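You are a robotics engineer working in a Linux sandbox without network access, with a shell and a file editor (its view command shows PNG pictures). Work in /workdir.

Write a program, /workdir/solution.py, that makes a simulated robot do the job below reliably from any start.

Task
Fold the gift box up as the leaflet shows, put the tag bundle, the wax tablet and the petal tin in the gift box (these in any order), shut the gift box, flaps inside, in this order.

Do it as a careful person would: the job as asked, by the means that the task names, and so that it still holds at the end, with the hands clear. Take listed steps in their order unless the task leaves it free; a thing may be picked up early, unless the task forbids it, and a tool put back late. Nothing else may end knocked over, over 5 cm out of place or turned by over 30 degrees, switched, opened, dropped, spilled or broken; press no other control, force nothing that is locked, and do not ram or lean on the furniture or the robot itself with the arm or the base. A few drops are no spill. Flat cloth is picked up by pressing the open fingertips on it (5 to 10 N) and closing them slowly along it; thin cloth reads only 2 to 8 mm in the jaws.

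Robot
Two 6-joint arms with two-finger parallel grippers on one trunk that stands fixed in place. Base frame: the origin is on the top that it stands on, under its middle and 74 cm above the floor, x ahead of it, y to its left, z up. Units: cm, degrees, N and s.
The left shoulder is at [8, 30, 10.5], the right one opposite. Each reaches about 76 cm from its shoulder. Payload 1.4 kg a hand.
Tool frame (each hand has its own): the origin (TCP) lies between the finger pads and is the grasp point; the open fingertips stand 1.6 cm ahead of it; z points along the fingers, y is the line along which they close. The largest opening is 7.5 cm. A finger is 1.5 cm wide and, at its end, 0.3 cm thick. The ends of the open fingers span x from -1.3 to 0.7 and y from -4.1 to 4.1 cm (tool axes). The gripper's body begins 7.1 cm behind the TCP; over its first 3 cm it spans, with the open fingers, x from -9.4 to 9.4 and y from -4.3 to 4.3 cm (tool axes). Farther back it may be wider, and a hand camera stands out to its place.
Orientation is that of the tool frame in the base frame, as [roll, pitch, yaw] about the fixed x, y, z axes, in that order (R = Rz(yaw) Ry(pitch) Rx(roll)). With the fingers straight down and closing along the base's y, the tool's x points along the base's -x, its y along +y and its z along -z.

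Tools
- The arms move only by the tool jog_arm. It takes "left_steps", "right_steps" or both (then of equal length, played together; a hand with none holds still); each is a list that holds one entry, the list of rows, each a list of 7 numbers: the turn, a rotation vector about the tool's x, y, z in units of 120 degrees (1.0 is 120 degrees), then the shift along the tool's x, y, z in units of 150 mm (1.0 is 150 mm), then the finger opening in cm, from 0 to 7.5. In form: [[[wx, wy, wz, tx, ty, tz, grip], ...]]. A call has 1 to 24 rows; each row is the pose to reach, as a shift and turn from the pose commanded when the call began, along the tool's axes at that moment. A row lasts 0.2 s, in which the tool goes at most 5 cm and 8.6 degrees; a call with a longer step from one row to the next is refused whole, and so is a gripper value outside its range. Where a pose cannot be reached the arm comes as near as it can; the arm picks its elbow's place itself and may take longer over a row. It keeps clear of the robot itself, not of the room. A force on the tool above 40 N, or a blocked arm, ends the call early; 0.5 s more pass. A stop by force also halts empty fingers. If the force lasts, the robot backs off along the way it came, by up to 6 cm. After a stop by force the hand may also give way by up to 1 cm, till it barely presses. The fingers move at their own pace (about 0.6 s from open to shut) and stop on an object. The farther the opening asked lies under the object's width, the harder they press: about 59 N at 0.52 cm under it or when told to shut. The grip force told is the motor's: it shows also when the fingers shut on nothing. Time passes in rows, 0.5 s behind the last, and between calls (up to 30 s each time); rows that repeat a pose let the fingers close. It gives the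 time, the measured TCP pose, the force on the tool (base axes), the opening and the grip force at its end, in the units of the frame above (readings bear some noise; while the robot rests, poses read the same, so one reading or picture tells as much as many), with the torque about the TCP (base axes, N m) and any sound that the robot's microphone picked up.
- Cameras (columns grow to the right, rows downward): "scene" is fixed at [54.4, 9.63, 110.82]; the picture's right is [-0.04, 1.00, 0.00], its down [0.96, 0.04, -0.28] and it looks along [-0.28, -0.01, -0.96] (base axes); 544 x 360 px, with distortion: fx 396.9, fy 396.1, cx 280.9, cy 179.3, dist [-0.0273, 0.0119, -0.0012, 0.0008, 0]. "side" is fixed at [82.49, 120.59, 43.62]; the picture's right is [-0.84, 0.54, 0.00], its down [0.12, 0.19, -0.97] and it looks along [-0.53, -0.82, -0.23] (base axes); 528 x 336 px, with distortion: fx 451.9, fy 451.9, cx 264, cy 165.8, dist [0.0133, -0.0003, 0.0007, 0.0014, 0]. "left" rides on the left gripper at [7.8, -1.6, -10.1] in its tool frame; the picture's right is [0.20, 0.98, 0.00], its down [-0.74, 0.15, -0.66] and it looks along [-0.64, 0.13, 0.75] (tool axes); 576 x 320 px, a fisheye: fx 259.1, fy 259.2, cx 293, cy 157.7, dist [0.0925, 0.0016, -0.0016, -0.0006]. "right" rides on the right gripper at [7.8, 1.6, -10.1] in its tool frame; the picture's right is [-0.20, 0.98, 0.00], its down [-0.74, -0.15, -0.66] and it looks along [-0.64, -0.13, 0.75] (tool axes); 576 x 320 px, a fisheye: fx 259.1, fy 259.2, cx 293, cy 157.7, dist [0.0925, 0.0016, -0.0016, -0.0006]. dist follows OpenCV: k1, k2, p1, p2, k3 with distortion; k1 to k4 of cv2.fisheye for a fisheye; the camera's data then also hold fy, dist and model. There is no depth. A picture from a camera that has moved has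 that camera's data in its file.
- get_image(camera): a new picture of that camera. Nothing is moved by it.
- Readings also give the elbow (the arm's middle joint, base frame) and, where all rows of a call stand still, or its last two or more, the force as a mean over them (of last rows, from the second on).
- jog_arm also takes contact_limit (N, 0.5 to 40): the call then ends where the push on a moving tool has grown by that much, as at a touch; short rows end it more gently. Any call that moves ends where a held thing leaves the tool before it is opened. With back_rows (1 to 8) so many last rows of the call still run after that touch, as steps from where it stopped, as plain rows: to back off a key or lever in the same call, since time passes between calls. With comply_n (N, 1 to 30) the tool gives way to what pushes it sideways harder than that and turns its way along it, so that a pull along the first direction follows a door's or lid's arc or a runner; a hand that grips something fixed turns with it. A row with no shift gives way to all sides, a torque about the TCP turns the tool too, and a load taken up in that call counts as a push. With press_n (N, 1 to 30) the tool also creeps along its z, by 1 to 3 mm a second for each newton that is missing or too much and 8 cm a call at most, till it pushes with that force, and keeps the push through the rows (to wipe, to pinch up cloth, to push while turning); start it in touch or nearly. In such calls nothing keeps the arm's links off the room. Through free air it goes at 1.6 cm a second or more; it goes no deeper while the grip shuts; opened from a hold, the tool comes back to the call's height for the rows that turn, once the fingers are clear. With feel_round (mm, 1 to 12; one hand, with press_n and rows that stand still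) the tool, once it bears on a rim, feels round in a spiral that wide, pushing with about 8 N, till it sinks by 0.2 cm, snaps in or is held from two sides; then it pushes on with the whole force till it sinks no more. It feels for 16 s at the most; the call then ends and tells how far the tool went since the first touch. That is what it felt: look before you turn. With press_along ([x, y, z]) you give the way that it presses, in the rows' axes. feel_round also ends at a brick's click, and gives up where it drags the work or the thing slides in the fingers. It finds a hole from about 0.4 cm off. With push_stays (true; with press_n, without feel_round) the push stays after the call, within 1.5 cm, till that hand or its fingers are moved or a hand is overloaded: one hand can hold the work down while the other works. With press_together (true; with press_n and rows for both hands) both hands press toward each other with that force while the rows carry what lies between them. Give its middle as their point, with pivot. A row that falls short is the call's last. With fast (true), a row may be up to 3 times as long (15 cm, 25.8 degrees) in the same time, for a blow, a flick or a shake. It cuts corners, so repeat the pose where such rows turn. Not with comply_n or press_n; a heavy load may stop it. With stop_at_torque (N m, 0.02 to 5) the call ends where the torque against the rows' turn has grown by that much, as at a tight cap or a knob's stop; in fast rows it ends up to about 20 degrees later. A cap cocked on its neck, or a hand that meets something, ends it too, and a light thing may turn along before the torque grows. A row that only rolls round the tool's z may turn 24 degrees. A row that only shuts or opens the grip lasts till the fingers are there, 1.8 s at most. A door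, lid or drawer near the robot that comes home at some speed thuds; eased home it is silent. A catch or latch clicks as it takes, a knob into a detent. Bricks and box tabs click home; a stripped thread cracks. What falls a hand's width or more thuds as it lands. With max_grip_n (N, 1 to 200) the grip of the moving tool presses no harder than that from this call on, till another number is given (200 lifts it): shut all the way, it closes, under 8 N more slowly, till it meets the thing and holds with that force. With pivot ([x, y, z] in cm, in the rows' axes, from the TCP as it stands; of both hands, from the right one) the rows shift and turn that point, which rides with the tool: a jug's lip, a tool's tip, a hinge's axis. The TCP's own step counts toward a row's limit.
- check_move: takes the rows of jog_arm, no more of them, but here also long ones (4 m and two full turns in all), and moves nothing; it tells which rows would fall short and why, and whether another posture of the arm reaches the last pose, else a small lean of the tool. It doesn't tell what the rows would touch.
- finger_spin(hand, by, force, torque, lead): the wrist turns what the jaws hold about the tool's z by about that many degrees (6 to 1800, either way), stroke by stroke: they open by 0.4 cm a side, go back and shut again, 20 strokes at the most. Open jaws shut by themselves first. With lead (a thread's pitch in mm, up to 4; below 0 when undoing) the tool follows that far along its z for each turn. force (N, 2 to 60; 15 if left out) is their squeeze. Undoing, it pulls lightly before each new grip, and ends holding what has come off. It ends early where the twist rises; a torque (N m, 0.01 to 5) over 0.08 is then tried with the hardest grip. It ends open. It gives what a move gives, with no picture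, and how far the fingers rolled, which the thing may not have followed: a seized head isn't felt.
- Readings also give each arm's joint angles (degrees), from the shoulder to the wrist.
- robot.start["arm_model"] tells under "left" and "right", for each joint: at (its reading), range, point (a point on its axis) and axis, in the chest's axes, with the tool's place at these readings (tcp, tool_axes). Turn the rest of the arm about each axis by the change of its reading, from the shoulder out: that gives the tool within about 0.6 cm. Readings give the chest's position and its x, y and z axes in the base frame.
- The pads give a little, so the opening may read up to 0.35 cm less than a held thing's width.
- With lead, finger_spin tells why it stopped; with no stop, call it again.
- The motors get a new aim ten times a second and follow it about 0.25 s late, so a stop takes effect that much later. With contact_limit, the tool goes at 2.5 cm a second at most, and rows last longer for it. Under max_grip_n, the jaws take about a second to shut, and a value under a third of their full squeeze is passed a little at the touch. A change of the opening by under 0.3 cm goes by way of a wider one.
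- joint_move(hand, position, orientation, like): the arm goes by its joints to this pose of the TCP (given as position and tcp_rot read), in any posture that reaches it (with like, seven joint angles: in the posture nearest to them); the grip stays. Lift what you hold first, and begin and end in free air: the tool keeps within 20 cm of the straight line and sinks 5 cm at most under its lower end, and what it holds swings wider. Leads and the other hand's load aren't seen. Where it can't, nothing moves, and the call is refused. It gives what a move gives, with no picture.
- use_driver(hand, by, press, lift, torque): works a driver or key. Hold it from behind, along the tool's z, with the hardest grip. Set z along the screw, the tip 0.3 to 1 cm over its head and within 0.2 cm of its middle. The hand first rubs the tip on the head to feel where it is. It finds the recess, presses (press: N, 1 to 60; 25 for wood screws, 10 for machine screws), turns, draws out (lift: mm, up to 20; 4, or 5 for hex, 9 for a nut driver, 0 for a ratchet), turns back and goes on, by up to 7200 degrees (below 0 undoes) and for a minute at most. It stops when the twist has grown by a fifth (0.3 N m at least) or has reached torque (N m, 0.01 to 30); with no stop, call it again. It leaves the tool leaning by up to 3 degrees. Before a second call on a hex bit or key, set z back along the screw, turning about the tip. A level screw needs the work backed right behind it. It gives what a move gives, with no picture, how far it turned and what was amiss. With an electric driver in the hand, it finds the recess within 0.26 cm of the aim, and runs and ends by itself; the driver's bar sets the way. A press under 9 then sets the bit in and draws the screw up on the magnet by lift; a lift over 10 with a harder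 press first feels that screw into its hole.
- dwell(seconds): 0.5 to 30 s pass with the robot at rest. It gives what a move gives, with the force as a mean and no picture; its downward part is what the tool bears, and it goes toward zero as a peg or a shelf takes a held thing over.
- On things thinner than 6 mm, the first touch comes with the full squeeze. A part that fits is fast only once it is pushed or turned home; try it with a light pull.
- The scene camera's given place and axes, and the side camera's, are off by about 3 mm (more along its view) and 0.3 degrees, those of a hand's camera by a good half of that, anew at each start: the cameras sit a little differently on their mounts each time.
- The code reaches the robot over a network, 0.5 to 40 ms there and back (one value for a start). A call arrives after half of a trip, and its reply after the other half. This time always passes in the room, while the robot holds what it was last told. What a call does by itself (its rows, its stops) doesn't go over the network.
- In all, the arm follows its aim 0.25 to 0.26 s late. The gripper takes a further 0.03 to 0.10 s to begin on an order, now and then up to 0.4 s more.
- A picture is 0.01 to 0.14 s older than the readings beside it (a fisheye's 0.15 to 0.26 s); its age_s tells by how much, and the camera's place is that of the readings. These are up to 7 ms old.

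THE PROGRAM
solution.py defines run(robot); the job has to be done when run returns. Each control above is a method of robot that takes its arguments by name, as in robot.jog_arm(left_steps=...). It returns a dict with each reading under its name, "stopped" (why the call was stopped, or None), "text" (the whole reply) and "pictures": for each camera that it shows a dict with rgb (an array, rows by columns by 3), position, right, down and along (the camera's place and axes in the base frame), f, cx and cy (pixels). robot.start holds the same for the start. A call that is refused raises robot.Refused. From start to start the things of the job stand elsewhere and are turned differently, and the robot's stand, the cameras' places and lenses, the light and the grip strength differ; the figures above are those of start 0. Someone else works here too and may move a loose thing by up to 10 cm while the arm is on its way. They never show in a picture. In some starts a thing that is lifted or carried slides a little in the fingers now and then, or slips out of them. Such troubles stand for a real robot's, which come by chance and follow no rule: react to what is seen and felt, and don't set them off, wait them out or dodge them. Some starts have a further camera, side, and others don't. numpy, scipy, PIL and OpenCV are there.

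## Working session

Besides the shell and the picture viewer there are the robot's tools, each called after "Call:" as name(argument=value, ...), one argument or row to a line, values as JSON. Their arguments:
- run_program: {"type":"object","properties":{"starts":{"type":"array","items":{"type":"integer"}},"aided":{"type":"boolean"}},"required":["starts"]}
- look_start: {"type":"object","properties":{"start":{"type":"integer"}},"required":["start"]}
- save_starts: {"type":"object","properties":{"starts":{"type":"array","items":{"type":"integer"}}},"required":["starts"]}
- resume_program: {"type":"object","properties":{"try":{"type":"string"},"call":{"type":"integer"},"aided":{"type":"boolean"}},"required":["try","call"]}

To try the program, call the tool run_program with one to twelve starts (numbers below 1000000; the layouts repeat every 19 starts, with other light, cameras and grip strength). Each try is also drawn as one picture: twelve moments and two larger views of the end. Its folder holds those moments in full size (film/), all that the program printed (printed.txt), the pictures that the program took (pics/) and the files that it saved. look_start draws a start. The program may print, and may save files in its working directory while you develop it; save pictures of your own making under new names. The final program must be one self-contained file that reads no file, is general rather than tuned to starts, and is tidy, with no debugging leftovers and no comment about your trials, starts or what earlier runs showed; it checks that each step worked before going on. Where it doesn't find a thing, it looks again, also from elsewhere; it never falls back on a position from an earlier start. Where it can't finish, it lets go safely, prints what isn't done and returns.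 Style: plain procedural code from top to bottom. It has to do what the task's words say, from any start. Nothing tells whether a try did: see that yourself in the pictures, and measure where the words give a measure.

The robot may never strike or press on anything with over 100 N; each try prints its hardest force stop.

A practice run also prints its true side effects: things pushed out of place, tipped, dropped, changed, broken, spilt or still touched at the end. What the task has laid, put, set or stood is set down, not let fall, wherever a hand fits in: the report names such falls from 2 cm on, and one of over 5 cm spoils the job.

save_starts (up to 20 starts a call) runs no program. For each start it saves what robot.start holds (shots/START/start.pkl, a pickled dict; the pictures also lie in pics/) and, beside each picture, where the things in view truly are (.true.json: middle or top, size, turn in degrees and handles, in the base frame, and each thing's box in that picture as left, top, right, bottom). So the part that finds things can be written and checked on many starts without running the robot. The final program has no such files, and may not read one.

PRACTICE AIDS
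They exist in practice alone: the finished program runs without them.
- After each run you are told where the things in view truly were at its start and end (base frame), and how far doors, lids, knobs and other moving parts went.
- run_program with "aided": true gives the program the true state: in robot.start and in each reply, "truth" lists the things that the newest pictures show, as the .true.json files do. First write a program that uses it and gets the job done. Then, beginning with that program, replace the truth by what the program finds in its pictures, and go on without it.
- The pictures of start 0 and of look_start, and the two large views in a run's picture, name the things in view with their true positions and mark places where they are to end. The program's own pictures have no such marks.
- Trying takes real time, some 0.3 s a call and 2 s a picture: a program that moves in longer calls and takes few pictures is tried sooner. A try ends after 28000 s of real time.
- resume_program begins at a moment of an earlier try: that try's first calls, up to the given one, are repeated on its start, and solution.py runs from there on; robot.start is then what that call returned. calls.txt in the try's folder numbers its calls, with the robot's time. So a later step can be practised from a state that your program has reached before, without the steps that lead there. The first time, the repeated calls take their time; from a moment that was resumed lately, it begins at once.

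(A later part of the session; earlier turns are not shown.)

```bash
cd /workdir; ls -d runs/07[0-5]* | tr '\n' ' '; dev/mk.sh all; cat dev/all.py dev/begin.py; cat src/dbg.py; tail -5 solution.py; mkdir -p src_ctx14; cp src/* src_ctx14/ 2>/dev/null; df -h /workdir | tail -1
```

```text
runs/070_start63 runs/071_start63 runs/072_start63 runs/073_start73 runs/073_start74 runs/073_start75 runs/073_start78 runs/073_start79 runs/073_start80 runs/073_start82 runs/073_start86 runs/073_start87 runs/073_start88 runs/073_start89 runs/073_start91 runs/074_start82 runs/075_start82 import builtins
DIAG=open('diag.txt','w')
def print(*a,**k):
    builtins.print(*a,**k,file=DIAG); DIAG.flush()
    if str(a[0]).startswith(('Not done','Done','cpu')): builtins.print(*a)
_run=run; _survey=survey
def survey(robot):
    if BLOB: load_state(robot,BLOB); resume()
    else: _survey(robot)
    after_survey()
def resume(): pass
def after_survey(): pass
def run(robot):
    t=time.process_time()
    try: _run(robot)
    except Exception as e:
        import traceback; print(traceback.format_exc()); print('Not done: CRASH',repr(e))
    finally: dump(robot); print("cpu %.0f calls %d time %.0f"%(time.process_time()-t,len(LOG),WORLD["readings"]["time"]))
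def sync():
    WORLD['box']=true_box(); WORLD['folds']={**WORLD['folds'],**true_folds()}; WORLD['things']={**WORLD['things'],**true_things()}
def wait(t): note(WORLD['robot'].dwell(seconds=t))
_look=look
def look(camera):
    p=_look(camera); p['n']=LOG[-1]['n']; return p

import pickle, time, os
np.set_printoptions(precision=2, suppress=True, linewidth=170)
LOG=[]; TRUTH={}; OBS=[]
def note(reply):
    WORLD["readings"].update(reply)
    WORLD["clicks"] = WORLD.get("clicks",0) + str(reply.get("heard")).count("click")
    if reply.get("truth"): TRUTH.update({x["name"]:x for x in reply["truth"]})
    LOG.append({"n":len(LOG)+1+WORLD.get("n0",0),"r":reply,"arm":{h:dict(ARM[h]) for h in ARM},"world":{k:(dict(v) if isinstance(v,dict) else v) for k,v in WORLD.items() if k not in("robot","readings")}})
    extra=[l for l in reply["text"].split("\n") if not l.startswith(("time","left_","right_","chest","left joints","right joints","stops so far","hardest press","taken","every row"))]
    if extra: print("   [%d]"%LOG[-1]["n"],"; ".join(extra).replace("out of reach, approached as far as the arm can","short")[:200])
    return reply
SHORT = {"right front ear": "FE+", "left front ear": "FE-", "right back ear": "BE+", "left back ear": "BE-", "right side": "S+", "left side": "S-", "front wall": "FW", "wall top": "WT", "inner wall": "IW", "back wall": "BW", "lid": "LID", "lid flap": "FLAP", "right lid wing": "W+", "left lid wing": "W-"}
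PIV={'back wall':(-6.25,0),'front wall':(6.25,0),'left side':(0,-9.15),'right side':(0,9.15)}
def true_box(truth=None):
    t={x['name']:x for x in (truth or WORLD["readings"].get("truth",[]))}; a=[];b=[]
    for n,p in PIV.items():
        if 'gift box '+n in t: a.append(complex(*p)); b.append(complex(*t['gift box '+n]['pivot'][:2]))
    if len(a)<2:
        if 'gift box' in t: return on_table(*t['gift box']['centre'][:2],t['gift box']['yaw']-90)
        return WORLD["box"]
    a=np.array(a);b=np.array(b); r=np.sum((b-b.mean())*np.conj(a-a.mean())); r/=abs(r); c=b.mean()-r*a.mean()
    return on_table(c.real,c.imag,np.degrees(np.angle(r)))
TOLD={}
def tell(label,*hands,full=False):
    t={x["name"]:x for x in WORLD["readings"].get("truth",[])}
    B=true_box(); D=inverse(WORLD["box"])@B
    out="[%d] %s:"%(len(LOG)+WORLD.get("n0",0),label)
    if max(abs(D[0,3]),abs(D[1,3]),abs(yaw_of(D))/6)>0.12: out+=" box(%.1f %.1f %.1f)"%(D[0,3],D[1,3],yaw_of(D))
    if "gift box" in t and t["gift box"]["tilt"]: out+=" tilt%g"%t["gift box"]["tilt"]
    for n,s in SHORT.items():
        if "gift box "+n in t:
            a=t["gift box "+n]["now"]
            if abs(a-(0 if full else TOLD.get(s,0)))>0.9: out+=" %s=%.0f"%(s,a); TOLD[s]=a
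    for h in hands:
        f=lambda v:"(%s)"%" ".join("%.1f"%x for x in v)
        p=apply(inverse(B)@where(h),TIP)
        out+=" | %s tip%s d%s F%s"%(h[0],f(p),f(p-apply(inverse(B)@aimed(h),TIP)),"(%.0f %.0f %.0f)"%tuple(B[:3,:3].T@WORLD["readings"][h+"_wrist_force"]))
        if 0.05<WORLD["readings"][h+"_width"]<7.3: out+=" w%.2f"%WORLD["readings"][h+"_width"]
    print(out)
def save_state(name):
    pickle.dump({"arm":ARM,"world":{k:v for k,v in WORLD.items() if k not in("robot","readings")},"n":len(LOG)+WORLD.get("n0",0)},open("state_%s.pkl"%name,"wb"))
    print("STATE",name,"at call",len(LOG)+WORLD.get("n0",0))
def load_state(robot,blob):
    import base64
    d=pickle.loads(base64.b64decode(blob))
    ARM.update({h:{"failed":[],"stuck":np.zeros((0,6)),"slack":np.zeros(6),**a} for h,a in d["arm"].items()}); WORLD.update(d["world"]); WORLD.update(robot=robot,readings=dict(robot.start),n0=d["n"])
def dump(robot):
    pickle.dump({"log":LOG,"obs":OBS,"start":robot.start},open("log.pkl","wb"))
def chk(label,hand,Ts,grip,other=None,ogrip=0):
    q=joints_for(hand,np.reshape(Ts,(-1,4,4))); o=OTHER[hand]
    oq=ARM[o]['aim'] if other is None else joints_for(o,other)
    b=arm_balls(hand,q,grip)
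    print("%s: room %.0f self %.1f other %.1f/%.1f table %.1f"%(label,room(hand,q).min(),self_gap(hand,q,grip),gap(b,arm_balls(o,oq,ogrip)),gap(arm_balls(hand,q,grip,False),arm_balls(o,oq,ogrip,False)),(b[:,4:HAND,2]-b[:,4:HAND,3]).min()),q[room(hand,q).argmin()].round(0))
TRUE_NAME={"right front ear":("front ear",1),"left front ear":("front ear",-1),"right back ear":("back ear",1),"left back ear":("back ear",-1),"right side":("side",1),"left side":("side",-1),"front wall":"front","wall top":"top","inner wall":"inner","back wall":"back","lid":"lid","lid flap":"flap","right lid wing":("wing",1),"left lid wing":("wing",-1)}
def true_folds():
    return {TRUE_NAME[x["name"][9:]]:x["now"] for x in WORLD["readings"].get("truth",[]) if x["name"][9:] in TRUE_NAME}
def show(label,cost,paths):
    out="PLAN %s %.2f"%(label,cost); bw=[]
    for h,path in (paths or {}).items():
        qs=joints_for(h,np.array([p["pose"] for p in path])); bw.append(both_ways(h,path))
        T=inverse(WORLD["box"])@path[min(1,len(path)-1)]["pose"]; z=T[:3,2]
        out+=" | %s az%.0f dip%.0f cam%.0f"%(h[0],np.degrees(np.arctan2(z[1],z[0])),np.degrees(np.arcsin(np.clip(-z[2],-1,1))),yaw_of(T))+"".join(" %s %.1f"%m for m in margins(h,path,qs) if m[1]<1.5)
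    if len(bw)==2: out+=" | gap %.1f"%arms_gap(*bw)
    print(out); return paths
def why(l,h,opts,n=2):
    R=[]
    for c,p in opts:
        qs=joints_for(h,np.array([x['pose'] for x in p])); m=dict(margins(h,p,qs)); R.append((sum(strain(v) for v in m.values())-min(m['joints'],0),c,m,qs))
    for t,c,m,qs in sorted(R,key=lambda r:r[0])[:n]:
        print('WHY',l,h[0],'%.1f c=%.2f'%(t,c),' '.join('%s %.1f'%kv for kv in m.items() if kv[1]<1),qs[0].astype(int),qs[room(h,qs).argmin()].astype(int))
NAME={v:SHORT[k] for k,v in TRUE_NAME.items()}
def true_things():
    return {n:shifted(t['foot_top_z'][0]*UP)@on_table(*t['centre'][:2],t['yaw']+90) for n,t in TRUTH.items() if n in THINGS}
def checked(pictures,loose,expected,before,seen):
    OBS.append({'pics':[p['n'] for p in pictures],'loose':loose,'before':before,'world':{k:expected[k] for k in ('box','folds','things')}})
    out="[%d] see %s%s %.2f"%(pictures[-1]['n'],"" if seen else "UNSEEN ",",".join(NAME.get(k,k[:3]) for k in loose),outline_share(pictures))
    out+="".join(" %s=%.0f"%(NAME[k],WORLD['folds'][k]) for k in loose if k in FOLDS)
    D=inverse(expected['box'])@WORLD['box']
    if np.hypot(*D[:2,3])>0.5 or abs(yaw_of(D))>2: out+=" moved(%.1f %.1f %.1f)"%(D[0,3],D[1,3],yaw_of(D))
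    for p in pictures:
        if p['camera'] in HANDS and len(pictures)<4:
            out+=" sl%s(%.1f %.1f %.1f)"%(p['camera'][0],*(WORLD['box'][:3,:3].T@(np.radians(p['slack'])@levers(p['camera'],p['joints']))))
    if TRUTH:
        D=inverse(true_box())@WORLD['box']; out+=" ERR box(%.2f %.2f %.1f)"%(D[0,3],D[1,3],yaw_of(D))
        out+="".join(" %s %.0f/%.0f"%(NAME[k],WORLD['folds'][k],v) for k,v in true_folds().items() if abs(v-WORLD['folds'][k])>5)
        for n,T in true_things().items():
            if n in WORLD['things']:
                D=inverse(T)@WORLD['things'][n]
                if n in loose or np.hypot(*D[:2,3])>0.7: out+=" %s(%.1f %.1f %.0f)"%(n[:3],D[0,3],D[1,3],yaw_of(D))
    print(out)
def wait(t): note(WORLD['robot'].dwell(seconds=t))
_look=look
def look(camera):
    p=_look(camera); p['n']=LOG[-1]['n']; return p
BLOB=None
/dev/vda        252G   11G   71G  14% /
```

Call:
run_program(
  starts=[95,96,97,98,99,100,101,102,103,104,107,109],
  aided=true,
)

```text
start 95: the program ran to its end; ended at 1569 s after 570 calls; force stops 0; side effects: none; picture: runs/076_start95/film.png
truly, at the start (base frame, cm): gift box middle [18.3, 0.5, 0.2], turned 89.0 degrees; tag bundle middle [12.6, -19.4, 0.8], turned -97.0 degrees; gift box inside top [18.2, 0.5, 0.3], turned 89.0 degrees; wax tablet middle [27.2, -32.1, 0.8], turned 33.0 degrees; petal tin middle [31.2, 24.4, 0.9], turned -63.0 degrees; gift box right front ear middle [27.2, 11.7, 0.2], turned to -0.0 degrees (shut 90.0, open 0.0); gift box left front ear middle [26.8, -10.9, 0.2], turned to -0.0 degrees (shut 90.0, open 0.0); gift box right side middle [18.5, 11.8, 0.2], turned to 0.0 degrees (shut 90.0, open 0.0); gift box left side middle [18.1, -10.8, 0.2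], turned to 0.0 degrees (shut 90.0, open 0.0); gift box inner wall middle [31.7, 0.3, 0.2], turned to 0.0 degrees (shut 90.0, open 0.0); gift box wall top middle [29.2, 0.3, 0.2], turned to -0.0 degrees (shut 90.0, open 0.0); gift box front wall middle [26.8, 0.4, 0.2], turned to -0.0 degrees (shut 90.0, open 0.0); gift box right back ear middle [10.2, 12.0, 0.2], turned to 0.0 degrees (shut 90.0, open 0.0); gift box left back ear middle [9.8, -10.6, 0.2], turned to 0.0 degrees (shut 90.0, open 0.0); gift box back wall middle [9.9, 0.7, 0.2], turned to -0.0 degrees (shut 90.0, open 0.0); gift box right lid wing middle [1.9, 11.1, 0.2], turned to 0.0 degrees (shut 90.0, open 0.0)
truly, at the end (base frame, cm): gift box middle [22.1, -4.6, 0.2], turned -32.0 degrees; tag bundle middle [26.6, -6.9, 1.1], turned -33.0 degrees; gift box inside top [22.2, -4.5, 0.3], turned -32.0 degrees; wax tablet middle [17.7, -0.9, 1.1], turned 143.0 degrees; petal tin middle [22.1, -3.7, 1.2], turned -92.0 degrees; gift box right side middle [29.8, -9.5, 2.3], turned to 89.7 degrees (shut 90.0, open 0.0); gift box right lid wing middle [29.7, -8.9, 2.9], turned to 87.5 degrees (shut 90.0, open 0.0); gift box right front ear middle [24.3, -13.1, 2.3], turned to 89.5 degrees (shut 90.0, open 0.0); gift box wall top middle [18.9, -9.6, 4.5], turned to 89.4 degrees (shut 90.0, open 0.0); gift box right back ear middle [30.9, -3.2, 2.3], turned to 89.3 degrees (shut 90.0, open 0.0); gift box lid flap middle [19.3, -8.9, 2.7], turned to 86.3 degrees (shut 90.0, open 0.0); gift box front wall middle [18.7, -9.9, 2.3], turned to 89.3 degrees (shut 90.0, open 0.0); gift box inner wall middle [19.1, -9.3, 2.3], turned to 89.7 degrees (shut 90.0, open 0.0); gift box lid middle [22.4, -4.0, 4.4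], turned to 93.1 degrees (shut 90.0, open 0.0); gift box back wall middle [25.5, 0.8, 2.3], turned to 87.0 degrees (shut 90.0, open 0.0); gift box left back ear middle [19.6, 4.0, 2.3], turned to 89.3 degrees (shut 90.0, open 0.0)
truly, parts that move: gift box right front ear turns from 90 (shut) to 0 (open) degrees: -0 at the start, -25.3 to 139.3 on the way, 89.5 at the end; gift box left front ear turns from 90 (shut) to 0 (open) degrees: -0 at the start, -16.7 to 140.1 on the way, 89.5 at the end; gift box right side turns from 90 (shut) to 0 (open) degrees: 0 at the start, 0 to 145 on the way, 89.7 at the end; gift box left side turns from 90 (shut) to 0 (open) degrees: 0 at the start, 0 to 141.9 on the way, 89.7 at the end; gift box inner wall turns from 90 (shut) to 0 (open) degrees: 0 at the start, -1.6 to 110.7 on the way, 89.7 at the end; gift box wall top turns from 90 (shut) to 0 (open) degrees: -0 at the start, -0 to 99 on the way, 89.4 at the end; gift box front wall turns from 90 (shut) to 0 (open) degrees: -0 at the start, -0.1 to 92.3 on the way, 89.3 at the end; gift box right back ear turns from 90 (shut) to 0 (open) degrees: 0 at the start, -25.3 to 139.4 on the way, 89.3 at the end
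Done: the gift box is folded, packed and shut.
cpu 371 calls 570 time 1569

start 96: the program ran to its end; ended at 1566 s after 543 calls; force stops 0; side effects: none; picture: runs/076_start96/film.png
truly, at the start (base frame, cm): gift box middle [17.5, -9.6, 0.2], turned 118.0 degrees; tag bundle middle [23.5, -33.3, 0.8], turned -48.0 degrees; gift box inside top [17.4, -9.7, 0.3], turned 118.0 degrees; wax tablet middle [20.0, -48.8, 0.8], turned -2.0 degrees; petal tin middle [11.4, 11.3, 0.9], turned -176.0 degrees; gift box left front ear middle [30.5, -15.4, 0.2], turned to -0.0 degrees (shut 90.0, open 0.0); gift box left side middle [22.9, -19.5, 0.2], turned to 0.0 degrees (shut 90.0, open 0.0); gift box left back ear middle [15.5, -23.5, 0.2], turned to 0.0 degrees (shut 90.0, open 0.0); gift box wall top middle [27.1, -4.4, 0.2], turned to -0.0 degrees (shut 90.0, open 0.0); gift box front wall middle [24.9, -5.6, 0.2], turned to -0.0 degrees (shut 90.0, open 0.0); gift box inner wall middle [29.3, -3.2, 0.2], turned to -0.0 degrees (shut 90.0, open 0.0); gift box right front ear middle [19.7, 4.5, 0.2], turned to -0.0 degrees (shut 90.0, open 0.0); gift box left lid wing middle [7.8, -26.5, 0.2], turned to 0.0 degrees (shut 90.0, open 0.0); gift box back wall middle [10.1, -13.6, 0.2], turned to -0.0 degrees (shut 90.0, open 0.0); gift box lid middle [3.2, -17.3, 0.2], turned to -0.0 degrees (shut 90.0, open 0.0); gift box right side middle [12.1, 0.4, 0.2], turned to 0.0 degrees (shut 90.0, open 0.0)
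truly, at the end (base frame, cm): gift box middle [22.9, 14.6, 0.2], turned -166.0 degrees; tag bundle middle [18.0, 11.8, 1.1], turned 19.0 degrees; gift box inside top [22.9, 14.4, 0.3], turned -166.0 degrees; wax tablet middle [28.4, 15.4, 1.1], turned -165.0 degrees; petal tin middle [23.5, 15.0, 1.2], turned -175.0 degrees; gift box left front ear middle [27.7, 21.9, 2.3], turned to 89.5 degrees (shut 90.0, open 0.0); gift box left side middle [31.7, 16.8, 2.3], turned to 89.5 degrees (shut 90.0, open 0.0); gift box left lid wing middle [31.5, 16.3, 2.8], turned to 87.4 degrees (shut 90.0, open 0.0); gift box wall top middle [21.4, 20.4, 4.5], turned to 89.5 degrees (shut 90.0, open 0.0); gift box front wall middle [21.3, 20.7, 2.3], turned to 89.3 degrees (shut 90.0, open 0.0); gift box lid flap middle [21.6, 19.6, 2.6], turned to 85.7 degrees (shut 90.0, open 0.0); gift box inner wall middle [21.5, 20.0, 2.3], turned to 89.6 degrees (shut 90.0, open 0.0); gift box left back ear middle [30.8, 10.5, 2.3], turned to 89.3 degrees (shut 90.0, open 0.0); gift box lid middle [23.0, 13.9, 4.4], turned to 93.7 degrees (shut 90.0, open 0.0); gift box back wall middle [24.4, 8.4, 2.3], turned to 87.1 degrees (shut 90.0, open 0.0); gift box right front ear middle [15.1, 18.8, 2.3], turned to 89.5 degrees (shut 90.0, open 0.0)
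truly, parts that move: gift box left front ear turns from 90 (shut) to 0 (open) degrees: -0 at the start, -12.4 to 140 on the way, 89.5 at the end; gift box left side turns from 90 (shut) to 0 (open) degrees: 0 at the start, 0 to 140.3 on the way, 89.5 at the end; gift box left back ear turns from 90 (shut) to 0 (open) degrees: 0 at the start, -12.3 to 139.8 on the way, 89.3 at the end; gift box wall top turns from 90 (shut) to 0 (open) degrees: -0 at the start, -0 to 98.8 on the way, 89.5 at the end; gift box front wall turns from 90 (shut) to 0 (open) degrees: -0 at the start, -0.2 to 93 on the way, 89.3 at the end; gift box inner wall turns from 90 (shut) to 0 (open) degrees: -0 at the start, -1.2 to 110.6 on the way, 89.6 at the end; gift box right front ear turns from 90 (shut) to 0 (open) degrees: -0 at the start, -14.6 to 140.3 on the way, 89.5 at the end; gift box left lid wing turns from 90 (shut) to 0 (open) degrees: 0 at the start, 0 to 143 on the way, 87.4 at the end
Done: the gift box is folded, packed and shut.
cpu 430 calls 543 time 1566

start 97: the program ran to its end; ended at 2184 s after 562 calls; force stops 0; side effects: none; picture: runs/076_start97/film.png
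truly, at the start (base frame, cm): gift box middle [16.7, 13.4, 0.2], turned 93.0 degrees; tag bundle middle [22.4, -10.7, 0.8], turned -106.0 degrees; gift box inside top [16.6, 13.4, 0.3], turned 93.0 degrees; wax tablet middle [0.9, -9.8, 0.8], turned -106.0 degrees; petal tin middle [17.5, 41.4, 0.9], turned -114.0 degrees; gift box right front ear middle [24.8, 25.1, 0.2], turned to -0.0 degrees (shut 90.0, open 0.0); gift box inner wall middle [30.1, 14.0, 0.2], turned to -0.0 degrees (shut 90.0, open 0.0); gift box wall top middle [27.6, 13.9, 0.2], turned to -0.0 degrees (shut 90.0, open 0.0); gift box front wall middle [25.2, 13.8, 0.2], turned to -0.0 degrees (shut 90.0, open 0.0); gift box right side middle [16.2, 24.7, 0.2], turned to 0.0 degrees (shut 90.0, open 0.0); gift box left front ear middle [25.9, 2.5, 0.2], turned to -0.0 degrees (shut 90.0, open 0.0); gift box right back ear middle [7.9, 24.3, 0.2], turned to 0.0 degrees (shut 90.0, open 0.0); gift box left side middle [17.3, 2.1, 0.2], turned to 0.0 degrees (shut 90.0, open 0.0); gift box back wall middle [8.3, 13.0, 0.2], turned to -0.0 degrees (shut 90.0, open 0.0); gift box right lid wing middle [-0.3, 22.9, 0.2], turned to 0.0 degrees (shut 90.0, open 0.0); gift box left back ear middle [8.9, 1.7, 0.2], turned to 0.0 degrees (shut 90.0, open 0.0)
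truly, at the end (base frame, cm): gift box middle [21.4, -12.7, 0.2], turned -14.0 degrees; tag bundle middle [26.7, -13.4, 1.1], turned -16.0 degrees; gift box inside top [21.4, -12.5, 0.3], turned -14.0 degrees; wax tablet middle [16.0, -10.8, 1.1], turned 167.0 degrees; petal tin middle [20.9, -11.7, 1.2], turned 145.0 degrees; gift box right front ear middle [26.3, -20.0, 2.3], turned to 89.5 degrees (shut 90.0, open 0.0); gift box right side middle [30.3, -14.8, 2.3], turned to 89.5 degrees (shut 90.0, open 0.0); gift box right lid wing middle [30.0, -14.3, 2.9], turned to 87.4 degrees (shut 90.0, open 0.0); gift box wall top middle [20.0, -18.5, 4.5], turned to 90.2 degrees (shut 90.0, open 0.0); gift box lid flap middle [20.2, -17.6, 2.7], turned to 86.4 degrees (shut 90.0, open 0.0); gift box front wall middle [19.9, -18.8, 2.3], turned to 89.3 degrees (shut 90.0, open 0.0); gift box inner wall middle [20.1, -18.1, 2.3], turned to 88.9 degrees (shut 90.0, open 0.0); gift box right back ear middle [29.3, -8.5, 2.3], turned to 89.3 degrees (shut 90.0, open 0.0); gift box lid middle [21.6, -12.0, 4.4], turned to 93.0 degrees (shut 90.0, open 0.0); gift box back wall middle [22.9, -6.5, 2.3], turned to 87.0 degrees (shut 90.0, open 0.0); gift box left front ear middle [13.7, -16.9, 2.3], turned to 89.5 degrees (shut 90.0, open 0.0)
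truly, parts that move: gift box right front ear turns from 90 (shut) to 0 (open) degrees: -0 at the start, -19.9 to 140.3 on the way, 89.5 at the end; gift box inner wall turns from 90 (shut) to 0 (open) degrees: -0 at the start, -1.6 to 109.6 on the way, 88.9 at the end; gift box wall top turns from 90 (shut) to 0 (open) degrees: -0 at the start, -0 to 98.8 on the way, 90.2 at the end; gift box front wall turns from 90 (shut) to 0 (open) degrees: -0 at the start, -0.2 to 92.3 on the way, 89.3 at the end; gift box right side turns from 90 (shut) to 0 (open) degrees: 0 at the start, 0 to 143 on the way, 89.5 at the end; gift box left front ear turns from 90 (shut) to 0 (open) degrees: -0 at the start, -12.2 to 140.1 on the way, 89.5 at the end; gift box right back ear turns from 90 (shut) to 0 (open) degrees: 0 at the start, -19.8 to 138.9 on the way, 89.3 at the end; gift box left side turns from 90 (shut) to 0 (open) degrees: 0 at the start, 0 to 140.2 on the way, 89.5 at the end
Done: the gift box is folded, packed and shut.
cpu 462 calls 562 time 2184

start 98: the program ran to its end; ended at 1783 s after 626 calls; force stops 0; side effects: none; picture: runs/076_start98/film.png
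truly, at the start (base frame, cm): gift box middle [22.0, 4.6, 0.2], turned 158.0 degrees; tag bundle middle [36.6, -23.2, 0.8], turned -82.0 degrees; gift box inside top [21.9, 4.4, 0.3], turned 158.0 degrees; wax tablet middle [38.6, -10.6, 0.8], turned 169.0 degrees; petal tin middle [2.1, 13.9, 0.9], turned 138.0 degrees; gift box inner wall middle [26.9, 17.0, 0.2], turned to -0.0 degrees (shut 90.0, open 0.0); gift box left lid wing middle [25.4, -14.6, 0.2], turned to 0.0 degrees (shut 90.0, open 0.0); gift box wall top middle [26.0, 14.7, 0.2], turned to -0.0 degrees (shut 90.0, open 0.0); gift box left front ear middle [35.6, 8.4, 0.2], turned to -0.0 degrees (shut 90.0, open 0.0); gift box front wall middle [25.1, 12.4, 0.2], turned to -0.0 degrees (shut 90.0, open 0.0); gift box left back ear middle [29.3, -7.3, 0.2], turned to 0.0 degrees (shut 90.0, open 0.0); gift box right front ear middle [14.7, 16.8, 0.2], turned to -0.0 degrees (shut 90.0, open 0.0); gift box lid flap middle [13.1, -17.5, 0.2], turned to 0.0 degrees (shut 90.0, open 0.0); gift box lid middle [15.9, -10.6, 0.2], turned to -0.0 degrees (shut 90.0, open 0.0); gift box left side middle [32.5, 0.4, 0.2], turned to 0.0 degrees (shut 90.0, open 0.0); gift box back wall middle [18.8, -3.2, 0.2], turned to -0.0 degrees (shut 90.0, open 0.0)
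truly, at the end (base frame, cm): gift box middle [23.5, -10.6, 0.2], turned -2.0 degrees; tag bundle middle [29.3, -10.0, 1.1], turned 0.0 degrees; gift box inside top [23.5, -10.4, 0.3], turned -2.0 degrees; wax tablet middle [18.0, -10.1, 1.1], turned 179.0 degrees; petal tin middle [22.7, -10.4, 1.2], turned 49.0 degrees; gift box right front ear middle [29.8, -16.8, 2.3], turned to 89.5 degrees (shut 90.0, open 0.0); gift box wall top middle [23.3, -16.6, 4.5], turned to 84.0 degrees (shut 90.0, open 0.0); gift box right side middle [32.7, -10.9, 2.3], turned to 89.7 degrees (shut 90.0, open 0.0); gift box right lid wing middle [32.3, -10.4, 2.6], turned to 87.5 degrees (shut 90.0, open 0.0); gift box front wall middle [23.3, -16.9, 2.3], turned to 89.3 degrees (shut 90.0, open 0.0); gift box inner wall middle [23.3, -16.2, 2.4], turned to 95.0 degrees (shut 90.0, open 0.0); gift box lid flap middle [23.4, -15.7, 2.2], turned to 84.3 degrees (shut 90.0, open 0.0); gift box lid middle [23.6, -9.9, 4.2], turned to 95.2 degrees (shut 90.0, open 0.0); gift box right back ear middle [30.5, -4.9, 2.3], turned to 89.3 degrees (shut 90.0, open 0.0); gift box left front ear middle [16.9, -16.3, 2.3], turned to 89.5 degrees (shut 90.0, open 0.0); gift box back wall middle [23.8, -4.3, 2.3], turned to 87.2 degrees (shut 90.0, open 0.0)
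truly, parts that move: gift box inner wall turns from 90 (shut) to 0 (open) degrees: -0 at the start, -0.8 to 111 on the way, 95 at the end; gift box left lid wing turns from 90 (shut) to 0 (open) degrees: 0 at the start, 0 to 142.6 on the way, 87.5 at the end; gift box wall top turns from 90 (shut) to 0 (open) degrees: -0 at the start, -0 to 97.3 on the way, 84 at the end; gift box left front ear turns from 90 (shut) to 0 (open) degrees: -0 at the start, -14.4 to 134.5 on the way, 89.5 at the end; gift box front wall turns from 90 (shut) to 0 (open) degrees: -0 at the start, -7.2 to 92.3 on the way, 89.3 at the end; gift box left back ear turns from 90 (shut) to 0 (open) degrees: 0 at the start, -14.3 to 139.3 on the way, 89.3 at the end; gift box right front ear turns from 90 (shut) to 0 (open) degrees: -0 at the start, -14.1 to 139.8 on the way, 89.5 at the end; gift box lid flap turns from 90 (shut) to 0 (open) degrees: 0 at the start, -2.8 to 125.4 on the way, 84.3 at the end
Done: the gift box is folded, packed and shut.
cpu 580 calls 626 time 1783

start 99: the program ran to its end; ended at 2134 s after 563 calls; force stops 0; side effects: none; picture: runs/076_start99/film.png
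truly, at the start (base frame, cm): gift box middle [21.1, -14.9, 0.2], turned 81.0 degrees; tag bundle middle [15.3, -48.8, 0.8], turned -97.0 degrees; gift box inside top [21.0, -14.9, 0.3], turned 81.0 degrees; wax tablet middle [22.0, -31.7, 0.8], turned 79.0 degrees; petal tin middle [16.4, 4.8, 0.9], turned 156.0 degrees; gift box left front ear middle [27.8, -27.4, 0.2], turned to -0.0 degrees (shut 90.0, open 0.0); gift box inner wall middle [34.3, -17.1, 0.2], turned to -0.0 degrees (shut 90.0, open 0.0); gift box wall top middle [31.9, -16.7, 0.2], turned to -0.0 degrees (shut 90.0, open 0.0); gift box front wall middle [29.5, -16.3, 0.2], turned to -0.0 degrees (shut 90.0, open 0.0); gift box left side middle [19.3, -26.1, 0.2], turned to 0.0 degrees (shut 90.0, open 0.0); gift box right front ear middle [31.5, -5.1, 0.2], turned to -0.0 degrees (shut 90.0, open 0.0); gift box left back ear middle [11.1, -24.7, 0.2], turned to 0.0 degrees (shut 90.0, open 0.0); gift box right side middle [23.0, -3.7, 0.2], turned to 0.0 degrees (shut 90.0, open 0.0); gift box back wall middle [12.8, -13.5, 0.2], turned to -0.0 degrees (shut 90.0, open 0.0); gift box right back ear middle [14.7, -2.4, 0.2], turned to 0.0 degrees (shut 90.0, open 0.0); gift box left lid wing middle [3.1, -22.3, 0.2], turned to 0.0 degrees (shut 90.0, open 0.0)
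truly, at the end (base frame, cm): gift box middle [22.1, -13.1, 0.2], turned -14.0 degrees; tag bundle middle [27.6, -13.8, 1.1], turned -19.0 degrees; gift box inside top [22.2, -12.9, 0.3], turned -14.0 degrees; petal tin middle [22.0, -12.3, 1.2], turned -100.0 degrees; gift box right front ear middle [27.0, -20.4, 2.3], turned to 89.5 degrees (shut 90.0, open 0.0); gift box right lid wing middle [30.8, -14.7, 2.9], turned to 87.5 degrees (shut 90.0, open 0.0); gift box right side middle [31.0, -15.3, 2.3], turned to 89.7 degrees (shut 90.0, open 0.0); gift box wall top middle [20.7, -18.8, 4.5], turned to 89.1 degrees (shut 90.0, open 0.0); gift box lid flap middle [20.9, -18.0, 2.8], turned to 86.8 degrees (shut 90.0, open 0.0); gift box front wall middle [20.6, -19.2, 2.3], turned to 89.3 degrees (shut 90.0, open 0.0); gift box inner wall middle [20.8, -18.5, 2.4], turned to 90.0 degrees (shut 90.0, open 0.0); gift box right back ear middle [30.1, -8.9, 2.3], turned to 89.3 degrees (shut 90.0, open 0.0); gift box lid middle [22.3, -12.4, 4.5], turned to 92.6 degrees (shut 90.0, open 0.0); gift box back wall middle [23.7, -6.9, 2.3], turned to 87.0 degrees (shut 90.0, open 0.0); gift box left front ear middle [14.4, -17.3, 2.3], turned to 89.5 degrees (shut 90.0, open 0.0); gift box left lid wing middle [13.7, -10.5, 2.9], turned to 87.5 degrees (shut 90.0, open 0.0)
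truly, parts that move: gift box left front ear turns from 90 (shut) to 0 (open) degrees: -0 at the start, -11.3 to 140.5 on the way, 89.5 at the end; gift box inner wall turns from 90 (shut) to 0 (open) degrees: -0 at the start, -2.2 to 101.7 on the way, 90 at the end; gift box wall top turns from 90 (shut) to 0 (open) degrees: -0 at the start, -0 to 98.1 on the way, 89.1 at the end; gift box front wall turns from 90 (shut) to 0 (open) degrees: -0 at the start, -0.4 to 94.3 on the way, 89.3 at the end; gift box left side turns from 90 (shut) to 0 (open) degrees: 0 at the start, 0 to 139.8 on the way, 89.7 at the end; gift box right front ear turns from 90 (shut) to 0 (open) degrees: -0 at the start, -13.2 to 139.7 on the way, 89.5 at the end; gift box left back ear turns from 90 (shut) to 0 (open) degrees: 0 at the start, -11.3 to 140 on the way, 89.3 at the end; gift box right side turns from 90 (shut) to 0 (open) degrees: 0 at the start, 0 to 140.7 on the way, 89.7 at the end
Done: the gift box is folded, packed and shut.
cpu 540 calls 563 time 2133

start 100: the program ran to its end; ended at 1580 s after 546 calls; force stops 0; side effects: none; picture: runs/076_start100/film.png
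truly, at the start (base frame, cm): gift box middle [18.8, 7.8, 0.2], turned 93.0 degrees; tag bundle middle [0.9, -14.5, 0.8], turned -157.0 degrees; gift box inside top [18.6, 7.8, 0.3], turned 93.0 degrees; wax tablet middle [25.7, -12.2, 0.8], turned 90.0 degrees; petal tin middle [24.8, 28.4, 0.9], turned 87.0 degrees; gift box right front ear middle [26.9, 19.4, 0.2], turned to -0.0 degrees (shut 90.0, open 0.0); gift box inner wall middle [32.1, 8.3, 0.2], turned to -0.0 degrees (shut 90.0, open 0.0); gift box wall top middle [29.7, 8.2, 0.2], turned to -0.0 degrees (shut 90.0, open 0.0); gift box right side middle [18.3, 19.1, 0.2], turned to 0.0 degrees (shut 90.0, open 0.0); gift box front wall middle [27.2, 8.1, 0.2], turned to -0.0 degrees (shut 90.0, open 0.0); gift box left front ear middle [27.9, -3.1, 0.2], turned to -0.0 degrees (shut 90.0, open 0.0); gift box right back ear middle [9.9, 18.7, 0.2], turned to 0.0 degrees (shut 90.0, open 0.0); gift box left side middle [19.3, -3.5, 0.2], turned to 0.0 degrees (shut 90.0, open 0.0); gift box back wall middle [10.3, 7.4, 0.2], turned to -0.0 degrees (shut 90.0, open 0.0); gift box left back ear middle [10.9, -3.9, 0.2], turned to 0.0 degrees (shut 90.0, open 0.0); gift box right lid wing middle [1.7, 17.3, 0.2], turned to 0.0 degrees (shut 90.0, open 0.0)
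truly, at the end (base frame, cm): gift box middle [23.4, -10.0, 0.2], turned -1.0 degrees; tag bundle middle [28.7, -9.7, 1.1], turned 178.0 degrees; gift box inside top [23.4, -9.9, 0.3], turned -1.0 degrees; wax tablet middle [17.8, -9.6, 1.1], turned 179.0 degrees; petal tin middle [23.6, -9.6, 1.2], turned 46.0 degrees; gift box right front ear middle [29.8, -16.1, 2.3], turned to 89.5 degrees (shut 90.0, open 0.0); gift box wall top middle [23.3, -16.0, 4.5], turned to 87.3 degrees (shut 90.0, open 0.0); gift box right side middle [32.6, -10.2, 2.3], turned to 89.7 degrees (shut 90.0, open 0.0); gift box right lid wing middle [32.2, -9.8, 2.7], turned to 87.5 degrees (shut 90.0, open 0.0); gift box front wall middle [23.3, -16.3, 2.3], turned to 89.3 degrees (shut 90.0, open 0.0); gift box inner wall middle [23.3, -15.6, 2.4], turned to 91.8 degrees (shut 90.0, open 0.0); gift box lid flap middle [23.3, -15.2, 2.5], turned to 85.4 degrees (shut 90.0, open 0.0); gift box lid middle [23.5, -9.3, 4.3], turned to 94.1 degrees (shut 90.0, open 0.0); gift box left front ear middle [16.9, -15.8, 2.3], turned to 89.5 degrees (shut 90.0, open 0.0); gift box right back ear middle [30.3, -4.2, 2.3], turned to 89.3 degrees (shut 90.0, open 0.0); gift box back wall middle [23.6, -3.7, 2.3], turned to 87.1 degrees (shut 90.0, open 0.0)
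truly, parts that move: gift box right front ear turns from 90 (shut) to 0 (open) degrees: -0 at the start, -13.5 to 139.8 on the way, 89.5 at the end; gift box inner wall turns from 90 (shut) to 0 (open) degrees: -0 at the start, -2.1 to 110 on the way, 91.8 at the end; gift box wall top turns from 90 (shut) to 0 (open) degrees: -0 at the start, -0 to 98.8 on the way, 87.3 at the end; gift box right side turns from 90 (shut) to 0 (open) degrees: 0 at the start, 0 to 140.8 on the way, 89.7 at the end; gift box front wall turns from 90 (shut) to 0 (open) degrees: -0 at the start, -0.2 to 93 on the way, 89.3 at the end; gift box left front ear turns from 90 (shut) to 0 (open) degrees: -0 at the start, -10.2 to 140.2 on the way, 89.5 at the end; gift box right back ear turns from 90 (shut) to 0 (open) degrees: 0 at the start, -13.5 to 139.7 on the way, 89.3 at the end; gift box left side turns from 90 (shut) to 0 (open) degrees: 0 at the start, 0 to 139.3 on the way, 89.7 at the end
Done: the gift box is folded, packed and shut.
cpu 498 calls 546 time 1580

start 101: the program ran to its end; ended at 1668 s after 565 calls; force stops 0; side effects: none; picture: runs/076_start101/film.png
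truly, at the start (base frame, cm): gift box middle [18.5, -9.0, 0.2], turned 89.0 degrees; tag bundle middle [24.5, -36.4, 0.8], turned -45.0 degrees; gift box inside top [18.3, -9.0, 0.3], turned 89.0 degrees; wax tablet middle [17.9, -48.0, 0.8], turned -111.0 degrees; petal tin middle [17.5, 13.9, 0.9], turned -156.0 degrees; gift box left front ear middle [26.8, -20.5, 0.2], turned to -0.0 degrees (shut 90.0, open 0.0); gift box inner wall middle [31.8, -9.3, 0.2], turned to -0.0 degrees (shut 90.0, open 0.0); gift box wall top middle [29.4, -9.3, 0.2], turned to -0.0 degrees (shut 90.0, open 0.0); gift box left side middle [18.2, -20.3, 0.2], turned to 0.0 degrees (shut 90.0, open 0.0); gift box front wall middle [26.9, -9.2, 0.2], turned to -0.0 degrees (shut 90.0, open 0.0); gift box right front ear middle [27.3, 2.1, 0.2], turned to -0.0 degrees (shut 90.0, open 0.0); gift box left back ear middle [9.8, -20.1, 0.2], turned to 0.0 degrees (shut 90.0, open 0.0); gift box right side middle [18.7, 2.3, 0.2], turned to 0.0 degrees (shut 90.0, open 0.0); gift box back wall middle [10.0, -8.8, 0.2], turned to -0.0 degrees (shut 90.0, open 0.0); gift box left lid wing middle [1.6, -18.9, 0.2], turned to 0.0 degrees (shut 90.0, open 0.0); gift box right back ear middle [10.4, 2.5, 0.2], turned to 0.0 degrees (shut 90.0, open 0.0)
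truly, at the end (base frame, cm): gift box middle [19.0, -10.8, 0.2], turned -15.0 degrees; tag bundle middle [24.1, -12.3, 1.1], turned -14.0 degrees; gift box inside top [19.1, -10.7, 0.3], turned -15.0 degrees; wax tablet middle [13.2, -9.1, 1.1], turned -16.0 degrees; petal tin middle [18.6, -10.3, 1.2], turned -74.0 degrees; gift box right front ear middle [23.7, -18.3, 2.3], turned to 89.5 degrees (shut 90.0, open 0.0); gift box right side middle [27.9, -13.2, 2.3], turned to 89.7 degrees (shut 90.0, open 0.0); gift box right lid wing middle [27.6, -12.7, 2.8], turned to 87.5 degrees (shut 90.0, open 0.0); gift box wall top middle [17.5, -16.6, 4.5], turned to 89.8 degrees (shut 90.0, open 0.0); gift box front wall middle [17.4, -16.9, 2.3], turned to 89.3 degrees (shut 90.0, open 0.0); gift box lid flap middle [17.7, -15.8, 2.7], turned to 86.2 degrees (shut 90.0, open 0.0); gift box inner wall middle [17.6, -16.2, 2.3], turned to 89.2 degrees (shut 90.0, open 0.0); gift box right back ear middle [27.1, -6.8, 2.3], turned to 89.3 degrees (shut 90.0, open 0.0); gift box lid middle [19.2, -10.2, 4.4], turned to 93.3 degrees (shut 90.0, open 0.0); gift box back wall middle [20.7, -4.7, 2.3], turned to 87.0 degrees (shut 90.0, open 0.0); gift box left front ear middle [11.3, -14.9, 2.3], turned to 89.5 degrees (shut 90.0, open 0.0)
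truly, parts that move: gift box left front ear turns from 90 (shut) to 0 (open) degrees: -0 at the start, -13.4 to 140 on the way, 89.5 at the end; gift box inner wall turns from 90 (shut) to 0 (open) degrees: -0 at the start, -1.4 to 110 on the way, 89.2 at the end; gift box wall top turns from 90 (shut) to 0 (open) degrees: -0 at the start, -0 to 98.6 on the way, 89.8 at the end; gift box left side turns from 90 (shut) to 0 (open) degrees: 0 at the start, 0 to 140.8 on the way, 89.7 at the end; gift box front wall turns from 90 (shut) to 0 (open) degrees: -0 at the start, -0.2 to 93 on the way, 89.3 at the end; gift box right front ear turns from 90 (shut) to 0 (open) degrees: -0 at the start, -22.9 to 139.7 on the way, 89.5 at the end; gift box left back ear turns from 90 (shut) to 0 (open) degrees: 0 at the start, -13.3 to 140 on the way, 89.3 at the end; gift box right side turns from 90 (shut) to 0 (open) degrees: 0 at the start, 0 to 144.1 on the way, 89.7 at the end
Done: the gift box is folded, packed and shut.
cpu 471 calls 565 time 1668

start 102: the program ran to its end; ended at 1629 s after 391 calls; force stops 0; side effects: gift box on the floor; picture: runs/076_start102/film.png
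truly, at the start (base frame, cm): gift box middle [20.1, -8.2, 0.2], turned 94.0 degrees; tag bundle middle [2.4, -47.6, 0.8], turned 89.0 degrees; gift box inside top [19.9, -8.2, 0.3], turned 94.0 degrees; wax tablet middle [18.2, -39.2, 0.8], turned -31.0 degrees; petal tin middle [16.9, 18.8, 0.9], turned 73.0 degrees; gift box left front ear middle [29.5, -18.8, 0.2], turned to -0.0 degrees (shut 90.0, open 0.0); gift box left side middle [20.8, -19.4, 0.2], turned to 0.0 degrees (shut 90.0, open 0.0); gift box inner wall middle [33.4, -7.2, 0.2], turned to -0.0 degrees (shut 90.0, open 0.0); gift box wall top middle [30.9, -7.4, 0.2], turned to -0.0 degrees (shut 90.0, open 0.0); gift box front wall middle [28.5, -7.6, 0.2], turned to -0.0 degrees (shut 90.0, open 0.0); gift box right front ear middle [27.9, 3.7, 0.2], turned to -0.0 degrees (shut 90.0, open 0.0); gift box left back ear middle [12.5, -20.0, 0.2], turned to 0.0 degrees (shut 90.0, open 0.0); gift box right side middle [19.3, 3.1, 0.2], turned to 0.0 degrees (shut 90.0, open 0.0); gift box back wall middle [11.7, -8.7, 0.2], turned to -0.0 degrees (shut 90.0, open 0.0); gift box left lid wing middle [4.2, -19.6, 0.2], turned to 0.0 degrees (shut 90.0, open 0.0); gift box right back ear middle [10.9, 2.5, 0.2], turned to 0.0 degrees (shut 90.0, open 0.0)
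truly, at the end (base frame, cm): gift box middle [38.3, 21.2, -73.8], turned -8.0 degrees; tag bundle middle [2.4, -47.6, 0.8], turned 89.0 degrees; gift box inside top [38.3, 21.3, -73.7], turned -8.0 degrees; wax tablet middle [18.2, -39.2, 0.8], turned -31.0 degrees; petal tin middle [16.9, 18.8, 0.9], turned 73.0 degrees
truly, parts that move: gift box left front ear turns from 90 (shut) to 0 (open) degrees: -0 at the start, -8 to 139.9 on the way, 85 at the end; gift box left side turns from 90 (shut) to 0 (open) degrees: 0 at the start, 0 to 138.2 on the way, 85.8 at the end; gift box inner wall turns from 90 (shut) to 0 (open) degrees: -0 at the start, -1.2 to 115.7 on the way, 62.4 at the end; gift box wall top turns from 90 (shut) to 0 (open) degrees: -0 at the start, -0 to 98.5 on the way, 53.8 at the end; gift box front wall turns from 90 (shut) to 0 (open) degrees: -0 at the start, -0.3 to 92.4 on the way, 54.2 at the end; gift box right front ear turns from 90 (shut) to 0 (open) degrees: -0 at the start, -22 to 139.8 on the way, 84.4 at the end; gift box left back ear turns from 90 (shut) to 0 (open) degrees: 0 at the start, -8 to 140.9 on the way, 83.6 at the end; gift box right side turns from 90 (shut) to 0 (open) degrees: 0 at the start, 0 to 143.8 on the way, 85.9 at the end
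Not done: could not see what came of trying to raise the back wall.
cpu 565 calls 391 time 1629

start 103: the program ran to its end; ended at 1539 s after 550 calls; force stops 0; side effects: none; picture: runs/076_start103/film.png
truly, at the start (base frame, cm): gift box middle [13.7, -2.4, 0.2], turned 91.0 degrees; tag bundle middle [21.2, -39.0, 0.8], turned -84.0 degrees; gift box inside top [13.5, -2.4, 0.3], turned 91.0 degrees; wax tablet middle [13.3, -50.4, 0.8], turned 143.0 degrees; petal tin middle [22.0, 17.7, 0.9], turned 31.0 degrees; gift box left front ear middle [22.4, -13.6, 0.2], turned to -0.0 degrees (shut 90.0, open 0.0); gift box right front ear middle [22.2, 9.0, 0.2], turned to -0.0 degrees (shut 90.0, open 0.0); gift box inner wall middle [27.0, -2.2, 0.2], turned to 0.0 degrees (shut 90.0, open 0.0); gift box left side middle [13.8, -13.7, 0.2], turned to 0.0 degrees (shut 90.0, open 0.0); gift box wall top middle [24.6, -2.2, 0.2], turned to -0.0 degrees (shut 90.0, open 0.0); gift box front wall middle [22.1, -2.3, 0.2], turned to -0.0 degrees (shut 90.0, open 0.0); gift box right side middle [13.6, 9.0, 0.2], turned to 0.0 degrees (shut 90.0, open 0.0); gift box left back ear middle [5.5, -13.7, 0.2], turned to 0.0 degrees (shut 90.0, open 0.0); gift box right back ear middle [5.2, 8.8, 0.2], turned to 0.0 degrees (shut 90.0, open 0.0)
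truly, at the end (base frame, cm): gift box middle [22.1, -12.1, 0.2], turned -13.0 degrees; tag bundle middle [27.5, -13.2, 1.1], turned -13.0 degrees; gift box inside top [22.2, -12.0, 0.3], turned -13.0 degrees; wax tablet middle [16.7, -10.3, 1.1], turned -13.0 degrees; petal tin middle [22.0, -11.6, 1.2], turned -7.0 degrees; gift box right front ear middle [27.1, -19.4, 2.3], turned to 89.5 degrees (shut 90.0, open 0.0); gift box right side middle [31.1, -14.2, 2.3], turned to 89.7 degrees (shut 90.0, open 0.0); gift box right lid wing middle [30.8, -13.6, 2.8], turned to 87.5 degrees (shut 90.0, open 0.0); gift box wall top middle [20.8, -17.9, 4.5], turned to 88.3 degrees (shut 90.0, open 0.0); gift box front wall middle [20.7, -18.3, 2.3], turned to 89.3 degrees (shut 90.0, open 0.0); gift box lid flap middle [21.0, -17.1, 2.6], turned to 86.0 degrees (shut 90.0, open 0.0); gift box inner wall middle [20.9, -17.6, 2.4], turned to 90.8 degrees (shut 90.0, open 0.0); gift box right back ear middle [30.0, -7.8, 2.3], turned to 89.3 degrees (shut 90.0, open 0.0); gift box lid middle [22.3, -11.4, 4.4], turned to 93.4 degrees (shut 90.0, open 0.0); gift box left front ear middle [14.5, -16.5, 2.3], turned to 89.5 degrees (shut 90.0, open 0.0); gift box back wall middle [23.6, -5.9, 2.3], turned to 87.0 degrees (shut 90.0, open 0.0)
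truly, parts that move: gift box left front ear turns from 90 (shut) to 0 (open) degrees: -0 at the start, -15 to 140.3 on the way, 89.5 at the end; gift box right front ear turns from 90 (shut) to 0 (open) degrees: -0 at the start, -12.3 to 140.2 on the way, 89.5 at the end; gift box inner wall turns from 90 (shut) to 0 (open) degrees: 0 at the start, -1.6 to 110.5 on the way, 90.8 at the end; gift box left side turns from 90 (shut) to 0 (open) degrees: 0 at the start, 0 to 141.5 on the way, 89.7 at the end; gift box wall top turns from 90 (shut) to 0 (open) degrees: -0 at the start, -0 to 98.7 on the way, 88.3 at the end; gift box front wall turns from 90 (shut) to 0 (open) degrees: -0 at the start, -0.1 to 92.7 on the way, 89.3 at the end; gift box right side turns from 90 (shut) to 0 (open) degrees: 0 at the start, 0 to 140.3 on the way, 89.7 at the end; gift box left back ear turns from 90 (shut) to 0 (open) degrees: 0 at the start, -15 to 139.3 on the way, 89.3 at the end
Done: the gift box is folded, packed and shut.
cpu 448 calls 550 time 1539

start 104: the program ran to its end; ended at 2105 s after 537 calls; force stops 0; side effects: none; picture: runs/076_start104/film.png
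truly, at the start (base frame, cm): gift box middle [21.7, 11.9, 0.2], turned 88.0 degrees; tag bundle middle [7.4, -9.7, 0.8], turned 78.0 degrees; gift box inside top [21.5, 11.9, 0.3], turned 88.0 degrees; wax tablet middle [24.8, -31.4, 0.8], turned -44.0 degrees; petal tin middle [23.5, 33.1, 0.9], turned -59.0 degrees; gift box right front ear middle [30.7, 22.9, 0.2], turned to -0.0 degrees (shut 90.0, open 0.0); gift box inner wall middle [35.0, 11.4, 0.2], turned to -0.0 degrees (shut 90.0, open 0.0); gift box right side middle [22.1, 23.2, 0.2], turned to 0.0 degrees (shut 90.0, open 0.0); gift box wall top middle [32.6, 11.5, 0.2], turned to -0.0 degrees (shut 90.0, open 0.0); gift box front wall middle [30.1, 11.6, 0.2], turned to -0.0 degrees (shut 90.0, open 0.0); gift box right back ear middle [13.7, 23.5, 0.2], turned to 0.0 degrees (shut 90.0, open 0.0); gift box left front ear middle [29.8, 0.3, 0.2], turned to -0.0 degrees (shut 90.0, open 0.0); gift box back wall middle [13.2, 12.2, 0.2], turned to -0.0 degrees (shut 90.0, open 0.0); gift box left side middle [21.2, 0.6, 0.2], turned to 0.0 degrees (shut 90.0, open 0.0); gift box right lid wing middle [5.5, 22.8, 0.2], turned to 0.0 degrees (shut 90.0, open 0.0); gift box lid middle [5.3, 12.5, 0.2], turned to -0.0 degrees (shut 90.0, open 0.0)
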